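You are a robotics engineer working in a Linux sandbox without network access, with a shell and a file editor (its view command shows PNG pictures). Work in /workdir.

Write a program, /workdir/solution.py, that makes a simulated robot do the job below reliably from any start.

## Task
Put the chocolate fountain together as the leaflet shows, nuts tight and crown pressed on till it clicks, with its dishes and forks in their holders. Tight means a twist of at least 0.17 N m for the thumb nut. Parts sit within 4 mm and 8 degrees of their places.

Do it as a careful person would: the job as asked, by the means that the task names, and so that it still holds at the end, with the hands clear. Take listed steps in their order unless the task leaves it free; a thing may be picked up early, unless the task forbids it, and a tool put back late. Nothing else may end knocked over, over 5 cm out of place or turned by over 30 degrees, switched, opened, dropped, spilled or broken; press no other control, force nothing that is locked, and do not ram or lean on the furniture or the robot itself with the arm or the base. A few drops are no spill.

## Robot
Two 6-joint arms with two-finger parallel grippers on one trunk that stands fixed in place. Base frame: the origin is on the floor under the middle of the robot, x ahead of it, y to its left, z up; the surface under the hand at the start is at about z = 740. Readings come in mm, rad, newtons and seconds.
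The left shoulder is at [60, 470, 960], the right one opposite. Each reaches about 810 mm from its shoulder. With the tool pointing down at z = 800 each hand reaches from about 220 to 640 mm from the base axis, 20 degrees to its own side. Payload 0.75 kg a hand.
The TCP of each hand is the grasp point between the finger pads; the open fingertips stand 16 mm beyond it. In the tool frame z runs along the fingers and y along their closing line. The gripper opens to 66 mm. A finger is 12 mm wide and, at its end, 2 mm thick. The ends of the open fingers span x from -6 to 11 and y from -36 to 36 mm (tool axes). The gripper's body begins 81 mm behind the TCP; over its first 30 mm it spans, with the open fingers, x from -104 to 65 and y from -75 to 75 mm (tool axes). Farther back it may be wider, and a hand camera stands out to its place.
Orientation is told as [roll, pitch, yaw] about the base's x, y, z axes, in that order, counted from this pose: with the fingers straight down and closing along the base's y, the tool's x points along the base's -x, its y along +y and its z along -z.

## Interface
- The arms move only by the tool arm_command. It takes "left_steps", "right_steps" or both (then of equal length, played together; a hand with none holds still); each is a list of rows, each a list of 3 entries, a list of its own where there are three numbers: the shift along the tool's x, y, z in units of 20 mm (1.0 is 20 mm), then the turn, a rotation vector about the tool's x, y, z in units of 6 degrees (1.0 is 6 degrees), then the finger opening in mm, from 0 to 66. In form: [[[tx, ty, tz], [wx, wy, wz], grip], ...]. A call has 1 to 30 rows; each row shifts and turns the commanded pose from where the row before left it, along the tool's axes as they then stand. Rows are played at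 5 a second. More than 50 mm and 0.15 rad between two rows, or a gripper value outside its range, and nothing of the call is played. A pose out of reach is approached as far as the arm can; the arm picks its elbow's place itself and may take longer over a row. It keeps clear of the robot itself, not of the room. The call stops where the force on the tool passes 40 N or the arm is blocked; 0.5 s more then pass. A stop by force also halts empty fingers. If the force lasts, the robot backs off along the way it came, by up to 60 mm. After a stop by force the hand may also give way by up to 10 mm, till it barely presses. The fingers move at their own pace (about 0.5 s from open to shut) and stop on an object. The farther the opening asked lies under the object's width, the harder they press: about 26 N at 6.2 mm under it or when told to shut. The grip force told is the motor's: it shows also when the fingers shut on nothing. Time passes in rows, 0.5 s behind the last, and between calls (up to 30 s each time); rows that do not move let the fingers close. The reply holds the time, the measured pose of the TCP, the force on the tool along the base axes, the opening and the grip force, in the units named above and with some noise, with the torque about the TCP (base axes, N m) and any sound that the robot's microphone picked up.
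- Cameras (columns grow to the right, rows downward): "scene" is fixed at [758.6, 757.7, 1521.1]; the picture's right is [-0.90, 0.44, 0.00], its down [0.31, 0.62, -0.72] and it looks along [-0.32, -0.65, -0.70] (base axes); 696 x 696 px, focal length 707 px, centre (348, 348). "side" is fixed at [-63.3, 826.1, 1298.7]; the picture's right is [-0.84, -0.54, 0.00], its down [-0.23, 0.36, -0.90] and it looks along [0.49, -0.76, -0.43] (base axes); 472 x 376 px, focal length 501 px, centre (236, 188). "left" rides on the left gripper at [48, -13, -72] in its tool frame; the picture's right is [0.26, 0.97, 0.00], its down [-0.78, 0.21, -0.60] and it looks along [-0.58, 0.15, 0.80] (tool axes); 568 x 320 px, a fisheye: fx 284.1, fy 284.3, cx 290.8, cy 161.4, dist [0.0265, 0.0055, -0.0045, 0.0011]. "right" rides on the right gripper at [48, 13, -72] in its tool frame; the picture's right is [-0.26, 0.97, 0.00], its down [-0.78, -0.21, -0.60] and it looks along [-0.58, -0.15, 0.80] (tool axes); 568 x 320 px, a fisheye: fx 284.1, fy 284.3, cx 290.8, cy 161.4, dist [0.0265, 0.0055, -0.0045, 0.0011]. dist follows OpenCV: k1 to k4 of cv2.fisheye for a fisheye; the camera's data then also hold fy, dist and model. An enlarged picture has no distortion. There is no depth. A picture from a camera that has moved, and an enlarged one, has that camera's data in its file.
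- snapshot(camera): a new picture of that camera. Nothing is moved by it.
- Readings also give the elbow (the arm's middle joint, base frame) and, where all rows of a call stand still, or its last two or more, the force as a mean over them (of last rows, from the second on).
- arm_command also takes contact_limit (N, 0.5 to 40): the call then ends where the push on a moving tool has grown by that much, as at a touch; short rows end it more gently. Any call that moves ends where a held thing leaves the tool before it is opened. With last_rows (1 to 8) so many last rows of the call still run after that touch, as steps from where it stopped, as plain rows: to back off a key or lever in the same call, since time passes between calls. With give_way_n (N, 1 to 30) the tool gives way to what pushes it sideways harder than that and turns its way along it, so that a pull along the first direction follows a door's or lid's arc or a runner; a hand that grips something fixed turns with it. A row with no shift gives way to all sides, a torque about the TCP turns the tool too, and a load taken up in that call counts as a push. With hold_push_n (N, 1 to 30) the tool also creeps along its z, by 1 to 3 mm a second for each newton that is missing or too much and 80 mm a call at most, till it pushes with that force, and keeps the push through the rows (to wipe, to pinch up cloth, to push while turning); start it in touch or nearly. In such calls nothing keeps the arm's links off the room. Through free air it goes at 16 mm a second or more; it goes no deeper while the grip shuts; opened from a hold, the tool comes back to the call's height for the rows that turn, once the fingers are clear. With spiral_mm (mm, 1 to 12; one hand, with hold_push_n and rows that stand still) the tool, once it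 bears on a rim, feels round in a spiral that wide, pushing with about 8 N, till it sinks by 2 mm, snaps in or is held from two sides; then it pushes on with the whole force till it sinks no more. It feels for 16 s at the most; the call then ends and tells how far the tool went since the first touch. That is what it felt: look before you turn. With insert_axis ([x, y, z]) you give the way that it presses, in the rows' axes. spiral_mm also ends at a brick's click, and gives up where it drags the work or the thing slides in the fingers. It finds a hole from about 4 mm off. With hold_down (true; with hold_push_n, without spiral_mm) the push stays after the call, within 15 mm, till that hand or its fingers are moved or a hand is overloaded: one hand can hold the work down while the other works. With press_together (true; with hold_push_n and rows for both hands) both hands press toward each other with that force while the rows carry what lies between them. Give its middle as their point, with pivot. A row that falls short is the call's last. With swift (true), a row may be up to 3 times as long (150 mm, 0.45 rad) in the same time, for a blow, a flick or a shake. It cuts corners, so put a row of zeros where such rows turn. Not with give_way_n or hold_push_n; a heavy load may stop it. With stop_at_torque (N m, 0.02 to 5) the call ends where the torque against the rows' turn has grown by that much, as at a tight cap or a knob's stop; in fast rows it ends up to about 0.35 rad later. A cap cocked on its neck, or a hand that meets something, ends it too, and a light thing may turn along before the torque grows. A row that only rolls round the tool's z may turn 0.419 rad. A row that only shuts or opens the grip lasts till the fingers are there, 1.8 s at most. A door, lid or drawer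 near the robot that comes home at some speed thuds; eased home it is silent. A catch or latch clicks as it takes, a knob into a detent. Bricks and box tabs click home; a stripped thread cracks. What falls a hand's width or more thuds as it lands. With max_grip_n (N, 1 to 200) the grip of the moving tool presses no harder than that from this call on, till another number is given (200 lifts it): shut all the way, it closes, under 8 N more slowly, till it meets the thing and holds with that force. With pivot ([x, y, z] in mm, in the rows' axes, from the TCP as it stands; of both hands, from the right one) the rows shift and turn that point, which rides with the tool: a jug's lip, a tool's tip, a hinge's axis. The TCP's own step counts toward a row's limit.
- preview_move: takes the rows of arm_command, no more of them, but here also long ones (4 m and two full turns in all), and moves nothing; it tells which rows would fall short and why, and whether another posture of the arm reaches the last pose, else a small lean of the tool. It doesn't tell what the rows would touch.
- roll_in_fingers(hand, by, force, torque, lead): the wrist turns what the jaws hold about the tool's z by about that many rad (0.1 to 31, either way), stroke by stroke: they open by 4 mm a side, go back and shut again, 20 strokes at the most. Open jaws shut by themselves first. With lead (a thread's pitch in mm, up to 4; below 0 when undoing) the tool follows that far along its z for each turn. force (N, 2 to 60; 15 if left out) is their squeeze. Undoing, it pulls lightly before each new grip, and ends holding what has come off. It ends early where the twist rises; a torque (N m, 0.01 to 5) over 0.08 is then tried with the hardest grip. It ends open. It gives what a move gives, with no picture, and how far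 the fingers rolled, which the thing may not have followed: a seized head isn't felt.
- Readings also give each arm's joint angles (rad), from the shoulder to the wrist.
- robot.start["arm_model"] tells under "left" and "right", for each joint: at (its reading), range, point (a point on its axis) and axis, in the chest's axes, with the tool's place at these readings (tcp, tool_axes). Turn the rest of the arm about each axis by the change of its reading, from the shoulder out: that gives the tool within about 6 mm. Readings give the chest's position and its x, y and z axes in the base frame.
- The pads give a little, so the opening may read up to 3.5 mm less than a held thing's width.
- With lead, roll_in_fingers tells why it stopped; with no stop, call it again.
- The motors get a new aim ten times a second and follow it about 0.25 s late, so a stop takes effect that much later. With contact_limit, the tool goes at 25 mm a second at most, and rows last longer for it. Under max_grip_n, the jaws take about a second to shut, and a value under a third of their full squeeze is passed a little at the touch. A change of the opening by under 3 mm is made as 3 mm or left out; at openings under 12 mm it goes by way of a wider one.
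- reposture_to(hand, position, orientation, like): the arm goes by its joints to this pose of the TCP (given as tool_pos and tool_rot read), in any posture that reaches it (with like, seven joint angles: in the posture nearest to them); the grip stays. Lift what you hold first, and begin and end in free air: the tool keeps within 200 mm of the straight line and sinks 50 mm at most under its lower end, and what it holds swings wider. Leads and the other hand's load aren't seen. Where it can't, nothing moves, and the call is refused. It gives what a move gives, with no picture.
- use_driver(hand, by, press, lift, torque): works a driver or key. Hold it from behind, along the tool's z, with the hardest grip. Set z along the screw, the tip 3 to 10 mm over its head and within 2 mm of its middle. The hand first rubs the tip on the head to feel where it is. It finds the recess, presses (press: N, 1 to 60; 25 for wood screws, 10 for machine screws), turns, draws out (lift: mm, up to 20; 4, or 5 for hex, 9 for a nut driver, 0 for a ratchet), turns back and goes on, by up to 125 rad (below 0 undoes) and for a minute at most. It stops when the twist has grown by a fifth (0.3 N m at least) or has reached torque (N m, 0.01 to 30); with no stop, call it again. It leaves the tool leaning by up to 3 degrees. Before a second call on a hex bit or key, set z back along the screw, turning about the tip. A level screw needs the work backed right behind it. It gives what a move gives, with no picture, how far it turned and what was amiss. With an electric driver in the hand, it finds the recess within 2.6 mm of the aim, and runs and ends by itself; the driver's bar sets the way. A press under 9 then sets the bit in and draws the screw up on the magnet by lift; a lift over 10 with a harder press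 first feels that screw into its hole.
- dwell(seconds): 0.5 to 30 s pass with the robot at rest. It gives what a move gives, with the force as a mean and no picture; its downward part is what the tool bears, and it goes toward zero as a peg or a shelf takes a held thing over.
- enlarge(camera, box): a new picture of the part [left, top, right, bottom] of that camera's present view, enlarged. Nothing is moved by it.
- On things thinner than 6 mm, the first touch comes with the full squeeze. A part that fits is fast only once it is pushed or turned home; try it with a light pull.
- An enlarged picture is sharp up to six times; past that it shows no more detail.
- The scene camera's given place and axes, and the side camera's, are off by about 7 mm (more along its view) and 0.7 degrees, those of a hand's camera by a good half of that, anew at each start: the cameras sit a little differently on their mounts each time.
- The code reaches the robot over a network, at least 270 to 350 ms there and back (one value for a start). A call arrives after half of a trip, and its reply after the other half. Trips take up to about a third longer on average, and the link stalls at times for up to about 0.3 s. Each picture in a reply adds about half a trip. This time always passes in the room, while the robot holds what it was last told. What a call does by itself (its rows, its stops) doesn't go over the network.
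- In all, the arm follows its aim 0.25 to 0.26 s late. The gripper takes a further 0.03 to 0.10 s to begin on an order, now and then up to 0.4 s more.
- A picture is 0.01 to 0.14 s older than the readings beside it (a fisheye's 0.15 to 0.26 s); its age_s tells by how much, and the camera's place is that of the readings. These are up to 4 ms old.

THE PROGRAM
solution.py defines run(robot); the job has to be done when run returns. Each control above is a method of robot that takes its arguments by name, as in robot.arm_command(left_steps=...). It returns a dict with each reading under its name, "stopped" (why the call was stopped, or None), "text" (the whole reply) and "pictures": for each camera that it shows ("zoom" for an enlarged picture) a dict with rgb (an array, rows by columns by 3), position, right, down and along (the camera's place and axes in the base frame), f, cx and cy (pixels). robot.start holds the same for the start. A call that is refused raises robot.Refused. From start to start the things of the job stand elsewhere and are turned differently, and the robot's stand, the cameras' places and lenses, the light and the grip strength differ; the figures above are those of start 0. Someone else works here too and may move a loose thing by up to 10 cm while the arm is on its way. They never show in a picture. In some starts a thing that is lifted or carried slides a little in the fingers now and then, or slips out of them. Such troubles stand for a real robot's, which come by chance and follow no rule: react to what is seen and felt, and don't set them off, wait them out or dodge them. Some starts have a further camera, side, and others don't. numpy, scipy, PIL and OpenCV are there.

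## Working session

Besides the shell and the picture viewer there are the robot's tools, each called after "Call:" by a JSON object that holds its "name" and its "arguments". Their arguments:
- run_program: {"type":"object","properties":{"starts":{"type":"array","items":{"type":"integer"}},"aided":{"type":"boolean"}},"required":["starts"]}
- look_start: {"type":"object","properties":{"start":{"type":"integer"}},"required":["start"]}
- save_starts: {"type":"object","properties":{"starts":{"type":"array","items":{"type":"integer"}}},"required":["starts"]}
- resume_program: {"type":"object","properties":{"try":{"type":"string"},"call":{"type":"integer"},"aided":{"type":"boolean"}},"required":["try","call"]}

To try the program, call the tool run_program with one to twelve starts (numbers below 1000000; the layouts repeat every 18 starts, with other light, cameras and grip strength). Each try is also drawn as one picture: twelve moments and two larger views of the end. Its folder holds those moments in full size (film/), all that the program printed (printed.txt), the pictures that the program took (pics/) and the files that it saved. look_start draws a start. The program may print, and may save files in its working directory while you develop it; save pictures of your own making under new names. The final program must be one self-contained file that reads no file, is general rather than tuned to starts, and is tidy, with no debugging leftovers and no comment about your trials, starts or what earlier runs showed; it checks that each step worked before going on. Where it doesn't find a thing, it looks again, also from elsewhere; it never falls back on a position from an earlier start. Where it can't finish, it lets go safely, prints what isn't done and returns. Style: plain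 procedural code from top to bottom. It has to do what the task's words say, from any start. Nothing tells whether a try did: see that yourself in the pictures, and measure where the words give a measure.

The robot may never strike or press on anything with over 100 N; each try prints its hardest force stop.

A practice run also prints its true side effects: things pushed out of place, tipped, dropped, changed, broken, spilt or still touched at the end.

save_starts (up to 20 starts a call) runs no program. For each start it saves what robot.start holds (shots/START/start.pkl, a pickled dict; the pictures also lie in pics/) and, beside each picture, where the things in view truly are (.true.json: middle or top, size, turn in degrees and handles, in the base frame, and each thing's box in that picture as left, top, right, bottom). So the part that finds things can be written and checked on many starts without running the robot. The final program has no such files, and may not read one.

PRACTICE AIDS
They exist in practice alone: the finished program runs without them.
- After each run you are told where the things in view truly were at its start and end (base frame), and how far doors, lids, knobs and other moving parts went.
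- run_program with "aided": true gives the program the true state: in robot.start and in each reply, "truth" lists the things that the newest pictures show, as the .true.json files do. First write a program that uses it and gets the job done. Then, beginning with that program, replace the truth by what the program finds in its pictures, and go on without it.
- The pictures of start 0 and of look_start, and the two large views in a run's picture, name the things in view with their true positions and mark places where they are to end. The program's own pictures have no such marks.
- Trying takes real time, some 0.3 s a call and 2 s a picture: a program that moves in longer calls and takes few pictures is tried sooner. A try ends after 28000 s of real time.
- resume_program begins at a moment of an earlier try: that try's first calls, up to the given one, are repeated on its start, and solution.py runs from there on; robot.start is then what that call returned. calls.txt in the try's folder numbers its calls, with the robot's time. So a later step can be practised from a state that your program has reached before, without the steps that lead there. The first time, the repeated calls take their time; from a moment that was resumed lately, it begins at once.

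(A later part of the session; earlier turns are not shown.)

```bash
cd /workdir && ls && ls src && wc -l src/* && ls runs | tail -30
```

```text
G.json
G_out.json
an1.py
build.py
cams0.pkl
cams4.pkl
deta.pkl
detb.pkl
dev
dry.py
dry2.py
dry2lib.py
dry3.py
drylib.py
e1.py
e2.py
e3.py
e4.py
e5.py
e6.py
e7.py
e8.py
e9.py
ed.py
exp
f1.py
f2.py
f3.py
f4.py
f5.py
f6.py
final_preview.py
geo0.py
geo1.py
geo2.py
geo3.py
geo4.py
geo5.py
k1.py
k2.py
k3.py
k4.py
k5.py
k6.py
kin0.pkl
mont.py
o1
o1.txt
o2
o2.txt
off.py
ovs.py
pics
plot.py
resume.json
runs
shots
show.py
sol_044_backup.py
solution.py
solution_old_full.py
src
src_ctx10
src_ctx11
src_ctx3
src_ctx7
src_ctx9
start0
survey.py
t1.py
t10.py
t11.py
t12.py
t13.py
t14.py
t15.py
t16.py
t17.py
t18.py
t19.py
t2.py
t20.py
t21.py
t22.py
t23.py
t24.py
t25.py
t26.py
t27.py
t28.py
t29.py
t3.py
t30.py
t31.py
t32.py
t33.py
t34.py
t35.py
t36.py
t37.py
t38.py
t39.py
t4.py
t40.py
t41.py
t42.py
t43.py
t44.py
t45.py
t46.py
t5.py
t50.py
t6.py
t7.py
t8.py
t9.py
t_cal.py
t_cal2.py
t_fix.py
t_fix2.py
t_fork.py
10_math.py
20_shapes.py
30_vision.py
40_arms.py
45_room.py
50_moves.py
60_seeing.py
65_finding.py
67_fallen.py
70_grasps.py
80_handling.py
85_seating.py
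88_fastening.py
90_job.py
    86 src/10_math.py
   163 src/20_shapes.py
   285 src/30_vision.py
   114 src/40_arms.py
   157 src/45_room.py
   169 src/50_moves.py
   279 src/60_seeing.py
   155 src/65_finding.py
   125 src/67_fallen.py
   154 src/70_grasps.py
   186 src/80_handling.py
   153 src/85_seating.py
   126 src/88_fastening.py
   166 src/90_job.py
  2318 total
040_start521
041_start110
042_start110
043_start110
044_start127
044_start132
044_start134
044_start135
044_start139
044_start143
044_start522
044_start525
044_start527
044_start533
044_start534
044_start537
045_start534
046_start143
047_start150
047_start152
047_start155
047_start156
047_start159
047_start161
047_start542
047_start544
047_start547
047_start550
047_start554
047_start556
```

```bash
cd /workdir && cat src/85_seating.py
```

```text
# ---------------------------------------------------------------- seating a held thing

def difference(pose, start, about):
    """The shift of a point and the turn about it that take one pose to another."""
    move = pose @ inverse(start)
    return np.append(carry(move, about) - about, turn_of(move[:3, :3]))


def measure(thing, goal, hands=()):
    """Refine a thing's pose against the fountain's fixed parts, in all views that show it; tells whether they bear it out."""
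    views = views_of(np.vstack([extent(thing, 25), extent(thing, 25, goal)]), hands)
    about, shape = thing["pose"][:3, 3], SHAPES[thing["name"]]
    spread = np.repeat([2, (0.5 if thing["name"] in SLENDER else 2) * RAD], 3)
    weight, pull, votes = np.diag(1 / spread ** 2), np.zeros(6), []
    for view in views:
        doubt = 2.5 if view["name"] in HANDS else 0.5
        wobble = [doubt] * 3 + [doubt / 300] * 3
        reaches = np.geomspace(max(doubt, 1.2), max(0.4, 1.5 / px_per_mm(view, about)), 4)
        scene = fit(fixed_parts(thing), np.eye(4), [view], wobble, about, reaches, loose_screens())
        if scene["found"] < 0.25 and scene["count"] > 100 and view["name"] not in HANDS:
            raise Trouble("the fountain is not where it was")
        if scene["found"] < 0.4:
            say("  scene fails", view["name"], scene["found"], scene["count"])
            scene.update(pose=np.eye(4), cov=np.diag(wobble) ** 2)
        note_scene(view, scene, thing)
        view["pose"] = inverse(scene["pose"]) @ view["pose"]
        view["screens"] = [(s, inverse(scene["pose"]) @ pose) for s, pose in view["screens"]]
        own = fit([(shape, np.eye(4))], thing["pose"], [view], 1.5 * spread, about, np.append(3, reaches), thing_screens(thing))
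        note("measure", thing, view, own)
        if own["found"] > 0.45 and own["count"] > 15:
            trust = np.linalg.inv(own["cov"] + scene["cov"])
            weight, pull = weight + trust, pull + trust @ difference(own["pose"], thing["pose"], about)
            votes.append(1 if view["name"] in HANDS else 3)
        elif own["found"] < 0.25 and own["count"] > 30 and thing["name"] == "fork":
            votes.append(-1)
    thing["pose"] = nudged(thing["pose"], np.linalg.solve(weight, pull), about)
    say("MEASURED", thing["name"], (thing["pose"] - goal)[:3, 3], thing["pose"][:2, 2] / RAD, votes)
    return sum(votes) > 0


def measure_held(hand, goal):
    thing = arms[hand]["holds"]
    if thing["name"] == "fork":
        find_swing(hand)
    seen = measure(thing, goal, [hand])
    if seen:
        thing["in hand"] = inverse(tool_pose(hand)) @ thing["pose"]
    return seen or find_in_hand(hand) and measure(thing, goal, [hand])


def tool_for(hand, pose, height=0.0):
    """The tool's pose that puts the held thing some height above a pose."""
    return shifted(pose, EZ * height) @ inverse(arms[hand]["holds"]["in hand"])


def hover(hand, goal, height, slack, tries):
    settle(hand, tool_for(hand, goal, height), slack, arms[hand]["holds"]["in hand"][:3, 3], tries)


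def carry_over(hand, goal, descent):
    """Carry the held thing to above a goal; gives the goal, turned about the vertical to suit the arm."""
    thing = arms[hand]["holds"]
    yaws = KINDS[thing["name"]]["yaws"]
    for _ in range(3):
        sat = thing["in hand"]
        costs = costs_round(hand, thing, goal, inverse(sat), descent, release_opening(thing)) + 0.15 * (yaws > 0)
        if thing["name"] in TWOFOLD:
            costs[np.abs(np.sin(yaws)) > 0.01] = np.inf
        if np.isinf(costs.min()):
            raise Trouble("the %s sits badly in the %s hand" % (thing["name"], hand))
        goal = turned(goal, EZ * yaws[costs.argmin()], carry(goal, SHAPES[thing["name"]]["middle"]))
        travel(hand, angles_for(hand, tool_for(hand, goal, descent)))
        find_in_hand(hand)
        if norm(difference(thing["in hand"], sat, PAD) * np.repeat([1, 60], 3)) < 4:
            break
    return goal


def feel_in(hand, goal, rim, play):
    """Try lightly where a held thing slips over an edge that lies rim above its goal, the likeliest place first."""
    thing = arms[hand]["holds"]
    size = max(play, 0.75)
    places = move_grid((EX, 4, 0.2), (EY, 4, 0.2)) * size
    covers = np.exp(-1.1 * (norm(places[:, None] - places, axis=2) / size) ** 2)
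    belief = 1 / (1 + (norm(places, axis=1) / size) ** 2) ** 2.5
    for _ in range({"fork": 2, "auger": 3}.get(thing["name"], 5)):
        aim = shifted(goal, places[(covers @ belief).argmax()])
        hover(hand, aim, rim + 2 + size, np.clip(play, 0.6, 1.3), 3)
        before = thing["pose"].copy()  # dev
        glide(hand, tool_for(hand, aim, rim - 7), 3, free=False)
        off = (thing["pose"] - goal)[:3, 3]
        say("peck aim", (aim - goal)[:2, 3], "hover", (before - goal)[:3, 3], "got", off, force(hand))
        if off[2] < rim - 3:
            return True
        belief *= 1 - 0.8 * np.exp(-(norm((places - off)[:, :2], axis=1) / play) ** 4)
    return False


def is_seated(thing, goal):
    off, (aside, up, lean) = (thing["pose"] - goal)[:3, 3], {"auger": (5, 3, 7.5), "fork": (7, 3.5, 7.5)}.get(thing["name"], (2.8, 2, 3.5))
    return norm(off[:2]) < aside and abs(off[2]) < up and lean_of(thing["pose"]) < lean * RAD


def seat(hand, goal, descent, rim, play):
    """Bring the held thing from above over an edge that fits it with some play, and down to its goal."""
    thing = arms[hand]["holds"]
    for _ in range(4):
        if thing["name"] == "fork":
            show_fork(hand)
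        goal = carry_over(hand, goal, descent)
        measure_held(hand, goal)
        glide(hand, tool_for(hand, goal, rim + 5), 8)
        hover(hand, goal, rim + 5, 1.5, 1)
        measure_held(hand, goal)
        if feel_in(hand, goal, rim, play):
            for _ in range(2):
                glide(hand, tool_for(hand, goal, -3), 4, free=False)
                if measure_held(hand, goal) and is_seated(thing, goal):
                    return goal
        glide(hand, tool_for(hand, goal, descent), 5, free=False)
        find_in_hand(hand)
    raise Trouble("the %s does not go home" % thing["name"])


def stand_fork(hand, fork, goal):
    """Let a fork go just off the floor of its socket, so that it stays upright; if it falls across the socket, take it again."""
    for again in range(4):
        if again:
            take(hand, fork, inverse(fork["in hand"]))
        goal = upright(goal[:3, 3], yaw_of(fork["pose"]))
        glide(hand, tool_for(hand, goal, 3), 4, free=False)
        measure_held(hand, goal)
        hover(hand, goal, 0.7, 0.6, 4)
        let_go(hand)
        if not find_lean(fork, [hand]) or lean_of(fork["pose"]) < 2.8 * RAD:
            return


def set_down(hand, spot):
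    """Park the held thing on the mat or, if it is slender, in a hole."""
    thing = arms[hand]["holds"]
    if thing["name"] in SLENDER:
        seat(hand, spot, RISE + 5, 40, 2.5)
    else:
        spot = carry_over(hand, spot, 35)
        glide(hand, tool_for(hand, spot, 5), 6)
        hover(hand, spot, 5, 1.5, 1)
        glide(hand, tool_for(hand, spot, -1), 3, free=False)
        thing["pose"] = upright(carry(thing["pose"], SHAPES[thing["name"]]["middle"]) * [1, 1, 0], yaw_of(thing["pose"]))
        thing["in hand"] = inverse(tool_pose(hand)) @ thing["pose"]
    let_go(hand)
```

```bash
cd /workdir && cat src/90_job.py src/88_fastening.py
```

```text
# ---------------------------------------------------------------- the job

def step(name, on, at, descent, rim, play):
    """A part's place on what carries it; it comes down from descent above, past an edge at rim with some play."""
    return {"name": name, "on": on, "at": at, "descent": descent, "rim": rim, "play": play, "thing": None, "hand": "left", "finished": False}


STEPS = [step("bowl", "base", (0, 0, MOTOR_TOP), 35, 22, 0.55), step("tower", "base", (0, 0, MOTOR_TOP + 3), 35, 19, 0.55),
         *[step("nut", "base", (*p, NUT_START), 25, 8, 0.4) for p in STUDS], step("auger", "tower", (0, 0, 2.7), 182, 167, 1.5),
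         step("large tier", "tower", (0, 0, 44.2), 158, 36, 1), step("medium tier", "tower", (0, 0, 80.2), 122, 36, 1),
         step("small tier", "tower", (0, 0, 116.2), 86, 33, 1), step("crown", "tower", (0, 0, 160.2), 42, 10, 0.6),
         *[step("dish", "base", (*p, TRAY_TOP), 30, 8, 1.2) for p in RINGS],
         *[step("fork", "base", (*SOCKETS[k], TRAY_TOP), 55, 40, 2.5) for k in (2, 3, 1, 0)]]


def goal_of(step):
    return frame(carry(named(step["on"])[0]["pose"], step["at"]))


def plan_for(thing, goal, descent):
    """The grasp, place and hand of a thing's next move and whether it leads straight to the goal, or None; spare grasps come last."""
    for spare, planner in itertools.product((False, True), (plan_direct, plan_relay)):
        thing["spare grasps"] = spare
        plan = planner(thing, goal, descent)
        if plan[0] < CRAMPED:
            return (*plan[1:], planner is plan_direct)
    return None


def choose(step):
    """The thing for a step's place: one that is there or has fallen, else the rightmost fork within reach or the one on that side."""
    goal = goal_of(step)
    survey(step["name"], goal)
    free = [t for t in named(step["name"]) if not t.get("done")]
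    if not free:
        raise Trouble("the %s is not to be found" % step["name"])
    free = [t for t in free if norm((t["pose"] - goal)[:2, 3]) < 15] or [t for t in free if has_fallen(t)] or free
    if step["name"] != "fork":
        return max(free, key=lambda t: t["pose"][1, 3] * np.sign(step["at"][1]))
    free.sort(key=lambda t: (t["pose"][0, 3] > 100, t["pose"][1, 3]))
    for fork in free[:-1]:
        inspect(fork)
        if plan_for(fork, goal, step["descent"]):
            return fork
    return free[-1]


def inspect(thing):
    """Find out what matters for the grasp: how a thing leans in its hole, how it is turned, or how a nut lies."""
    name = thing["name"]
    if name in SLENDER and not has_fallen(thing):
        park_both()
        find_lean(thing)
    elif name in TWOFOLD and not is_tipped(thing) or name == "nut" and carry(thing["pose"], SHAPES[name]["middle"])[2] < 16:
        look_from_above(thing)


def bring(thing, step):
    """Fetch a part, by way of a parking spot if no hand can do it at once, and seat it."""
    goal = goal_of(step)
    for _ in range(4):
        inspect(thing)
        plan = plan_for(thing, goal, step["descent"])
        if plan is None:
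            break
        grasp, spot, hand, direct = plan
        say("PLAN", step["name"], hand, "direct" if direct else "relay", thing["spare grasps"], thing["pose"][:3, 3], spot[:3, 3])
        take(hand, thing, grasp)
        lift(hand)
        if direct:
            step["hand"], link["heard"] = hand, ""
            goal = seat(hand, goal, step["descent"], step["rim"], step["play"])
            if thing["name"] == "fork":
                stand_fork(hand, thing, goal)
            else:
                let_go(hand)
            if not measure(thing, goal, [hand]):
                forget(thing)
                raise Trouble("the %s is not seen in its place" % thing["name"])
            if not is_seated(thing, goal):
                raise Trouble("the %s has not stayed in its place" % thing["name"])
            return
        set_down(hand, spot)
    raise Trouble("no hand can bring the %s to its place" % step["name"])


def work_on(step):
    follow_base()
    if step["thing"] is None:
        thing = choose(step)
        if step["name"] == "fork" or not is_seated(thing, goal_of(step)):
            bring(thing, step)
        thing.update(done=True, landmark=thing["name"] in TWOFOLD)
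        step["thing"] = thing
        checkpoint("%02dp" % [s is step for s in STEPS].index(True))
    if step["name"] == "nut":
        if not step["thing"].get("tight"):
            tighten(step["thing"], step["at"][:2])
        follow_base()
        for name in TWOFOLD:
            measure(named(name)[0], named(name)[0]["pose"])
    if step["name"] == "crown" and not has_clicked():
        press_home(step["hand"], step["thing"])
    park_both()
    step["finished"] = True
    checkpoint("%02d" % [s is step for s in STEPS].index(True))


def put_aside(hand):
    """Set the held thing down on the easiest free spot."""
    thing = arms[hand]["holds"]
    spots = free_spots(thing)
    costs = [costs_round(hand, thing, spot, inverse(thing["in hand"]), RISE, release_opening(thing)).min() for spot in spots]
    if min(costs, default=np.inf) == np.inf:
        raise Trouble("there is no place to put the %s down" % thing["name"])
    set_down(hand, spots[int(np.argmin(costs))])


def put_down_here(hand):
    """Lower the held thing as far as there is room, and let it go."""
    thing, M, points, blocks = arms[hand]["holds"], tool_pose(hand), riding_points(hand), obstacles(hand)
    while clearance(hand, angles_for(hand, M), points, blocks) > 2 and within_range(angles_for(hand, M)) > -0.05:
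        M = shifted(M, -2 * EZ)
    glide(hand, M, 6, free=False)
    forget(thing)
    let_go(hand)


def free_hand(hand, put_down):
    """After a mishap: put down what a hand still holds, draw it back and park it."""
    arm = arms[hand]
    if arm["holds"] is not None and not is_holding(hand):
        lose(hand)
    if arm["holds"] is not None:
        put_down(hand)
    if clearance(hand, arm["q"], riding_points(hand), obstacles(hand)) < 15:
        grip_at(hand, max(arm["width"] + 7, 33))
        glide(hand, backed(tool_pose(hand), 50), 8)
    park(hand)


def clear_hands():
    for hand in arms:
        for put_down in (put_aside, put_aside, put_down_here, let_go):
            if attempt(free_hand, hand, put_down):
                break


def assemble():
    for step in STEPS:
        for _ in range(8):
            if not step["finished"] and not attempt(work_on, step):
                clear_hands()
        if not step["finished"]:
            return


def run(robot):
    if attempt(get_bearings, robot):
        checkpoint("cal")
        assemble()
    clear_hands()
    undone = [step["name"] for step in STEPS if not step["finished"]]
    print("Not done: " + ", ".join(undone) if undone else "The fountain is complete.")


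# ---------------------------------------------------------------- nuts and crown

STIFFNESS = np.array([200, 260, 260, 80, 110, 15])
NUT_OPEN, NUT_SHUT, NUT_START, TIGHT = 31, 14, 84, 0.2


def nut_grip(nut, heading, nudge=0):
    x, y, z = nut["pose"][:3, 3] + nudge
    return upright((x, y, 0), heading * RAD) @ pinch(34, max(z + 5, 85))


def stroke_headings(hand, nut):
    """The headings of a clockwise stroke, in the gap between the bowl's rim and the tower and within the arm's reach."""
    headings = [h for h in np.arange(23, -24, -2) - 90 * SIDE[hand] if within_range(angles_for(hand, nut_grip(nut, h))) > 0.08]
    if len(headings) < 10:
        raise Trouble("the %s hand cannot turn its nut" % hand)
    return np.linspace(headings[0], headings[-1], 7)


def swing_round(hand, nut, headings, opening, free=False, nudge=0):
    """Swing the fingers about a nut's axis, more and more off it by a nudge; gives how far the joints end short of their goal."""
    path = [angles_for(hand, nut_grip(nut, heading, nudge * min(k / 3, 1))) for k, heading in enumerate(headings[1:])]
    follow(hand, path, opening, free, rest=False)
    return path[-1] - arms[hand]["q"]


def stroke(hand, nut, back, forth, nudge):
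    """Open and swing back, then grip the nut and swing it on; gives the twist that the wrist feels at the end, and the fingertips' miss."""
    miss = swing_round(hand, nut, back, NUT_OPEN)
    arms[hand]["aim"] = arms[hand]["aim"] - 0.3 * miss
    swing_round(hand, nut, forth, NUT_SHUT, nudge=nudge)
    twist = -np.dot(link["reply"][hand + "_wrist_torque"], tool_pose(hand)[:3, 2])
    say('stroke', miss_of(hand, nut_grip(nut, forth[-1]), CORNER)[0], 'w', arms[hand]['width'], 'tw %.2f' % twist, 'g', link['reply'][hand + '_grip_force'])
    if not NUT_SHUT + 4 < arms[hand]["width"] < NUT_OPEN - 3:
        raise Trouble("the %s hand has lost hold of its nut" % hand)
    return twist, miss_of(hand, nut_grip(nut, forth[-1]), CORNER)[0]


def find_on_stud(hand, nut):
    view = look(hand, extent(nut, 8))
    for far in (4, 10):
        best = seek([view], nut, nut["pose"], across(far), [1.5, 1.5, 1, 0.3 * RAD, 0.3 * RAD, 1e-4], 1.0)
        note("screw", nut, view, best)
        if best["found"] > 0.55:
            nut["pose"] = frame(best["pose"][:3, 3])
            return
    raise Trouble("the %s nut is not seen on its stud" % hand)


def run_down(hand, nut, headings):
    """Run a nut down its stud, stroke by stroke, at last with short ones till the fingers slip; tells whether it felt tight."""
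    twists, heights, loaded, home, lead = [], [], 0, nut["pose"][:3, 3], np.zeros(3)
    idle = nut.setdefault("idle twists", [0.0])
    for _ in range(34):
        heights.append(nut["pose"][2, 3] - FLANGE_TOP)
        nudge = np.clip(0.5 * (home - nut["pose"][:3, 3]), -3, 3) * [1, 1, 0]
        short, at = heights[-1] < 1.2 or loaded > 0, 6
        for start, end in [(0, 3), (1, 4), (2, 5), (3, 6)] if short else [(0, 6)] * 5:
            twist, miss = stroke(hand, nut, headings[start:at + 1][::-1], headings[start:end + 1], lead + nudge * (not short))
            twists.append(twist - np.mean(idle))
            at = end
            if not short:
                lead = 0.8 * lead - 0.35 * np.clip(miss, -3, 3) * [1, 1, 0]
            if heights[-1] > 3.5:
                idle.append(twist)
            elif not short and sum(twists[-2:]) > 0.24:
                break
        resists = np.mean(twists[-4 if short else -2:]) > min(0.0033 * link["reply"][hand + "_grip_force"], 0.08)
        loaded = loaded + 1 if resists and heights[-1] <= 3.5 else max(loaded - 1, 0)
        grip_at(hand, NUT_OPEN)
        find_on_stud(hand, nut)
        if loaded >= 3 and sorted(twists[-8:])[-2] / np.cos(34 * RAD) > TIGHT:
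            return True
        if loaded >= 8 and np.mean(heights[-8:-5]) - np.mean(heights[-3:]) < 0.5:
            break
    if heights[-1] > 2.5:
        raise Trouble("the %s nut does not run down its stud" % hand)
    return False


def tighten(nut, stud):
    """Tighten a nut with the hand on its side; the strokes may drag the fountain along a little."""
    hand = "left" if stud[1] > 0 else "right"
    nut["pose"] = frame((*stud, nut["pose"][2, 3]))
    headings = stroke_headings(hand, nut)
    travel(hand, angles_for(hand, backed(nut_grip(nut, headings[-1]), STAND_OFF)), NUT_OPEN)
    glide(hand, backed(nut_grip(nut, headings[-1]), 20), 8)
    find_on_stud(hand, nut)
    glide(hand, nut_grip(nut, headings[-1]), 5)
    for way in (-1, 1) * 3:
        swing_round(hand, nut, headings[::way], NUT_OPEN, True)
    if not run_down(hand, nut, headings):
        print("The %s nut is as tight as the fingers can make it, which may be too little." % hand)
    glide(hand, backed(tool_pose(hand), STAND_OFF), 8)
    nut.update(pose=frame((*stud, FLANGE_TOP)), tight=True)
    park(hand)


def press_home(hand, crown):
    """Press on the crown's top with shut fingers, harder and harder, until it clicks."""
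    top = carry(crown["pose"], (0, 0, 46))
    out = top - carry(stand_of(hand), SHOULDER[hand])
    R = tool_axes(np.arctan2(out[1], out[0]), 42 * RAD)
    M = frame(top - R @ CORNER, R)
    grip_at(hand, 0)
    travel(hand, angles_for(hand, shifted(M, EZ * 25)))
    glide(hand, shifted(M, EZ * 6), 6)
    settle(hand, shifted(M, EZ * 6), 1, CORNER, 2)
    q = angles_for(hand, M)
    rest = q + lag(hand, q, 0)
    per_newton = -joint_rates(hand, q, carry(links(hand, q)[2], CORNER))[2] / 1000 / STIFFNESS
    for push in (0, 5, 9, 13, 17, 21, 25, 29):
        send(hand, [rest + push * per_newton] * 2)
        say('press', push, carry(tool_pose(hand), CORNER) - top, force(hand), arms[hand]['width'])
        if has_clicked():
            break
    send(hand, [rest + push * per_newton * share for share in (0.7, 0.35, 0)])
    glide(hand, shifted(M, EZ * 30), 8)
    if not has_clicked():
        raise Trouble("the crown does not click")


def has_clicked():
    return "snap" in link["heard"] or "click" in link["heard"]
```

```bash
cd /workdir && ls runs/047_start550 && ls runs/047_start550/pics | wc -l; cat build.py
```

```text
calls.txt
cp_00.pkl
cp_00p.pkl
cp_01.pkl
cp_01p.pkl
cp_02.pkl
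cp_02p.pkl
cp_03.pkl
cp_03p.pkl
cp_04.pkl
cp_04p.pkl
cp_05.pkl
cp_05p.pkl
cp_06.pkl
cp_06p.pkl
cp_07.pkl
cp_07p.pkl
cp_08.pkl
cp_08p.pkl
cp_09.pkl
cp_09p.pkl
cp_10.pkl
cp_10p.pkl
cp_11.pkl
cp_11p.pkl
cp_12.pkl
cp_12p.pkl
cp_13.pkl
cp_13p.pkl
cp_14.pkl
cp_14p.pkl
cp_cal.pkl
film
film.png
log.txt
ov
pics
printed.txt
solution.py
views.pkl
648
import glob,sys,base64,os,re
s=''.join(open(f).read() for f in sorted(glob.glob('src/*.py')))
if len(sys.argv)>1:
    s=''.join(l for l in s.splitlines(True) if not l.rstrip().endswith('# final'))
    s+='\n\n'+open('dev/lib.py').read()
    for a in sys.argv[1:]:
        if a.endswith('.pkl'): s+='\nSTATE=%r\n'%base64.b64encode(open(a,'rb').read())
        else: s+='\n\n'+open(f'dev/{a}.py').read()
else:
    s=''.join(l.replace('  # final','') for l in s.splitlines(True) if not l.rstrip().endswith('# dev') and not re.match(r'\s*(say|note|note_scene|checkpoint)\(',l))
    s=re.sub(r'\n{4,}','\n\n\n',s)
compile(s,'solution.py','exec')
open('solution.py','w').write(s)
```

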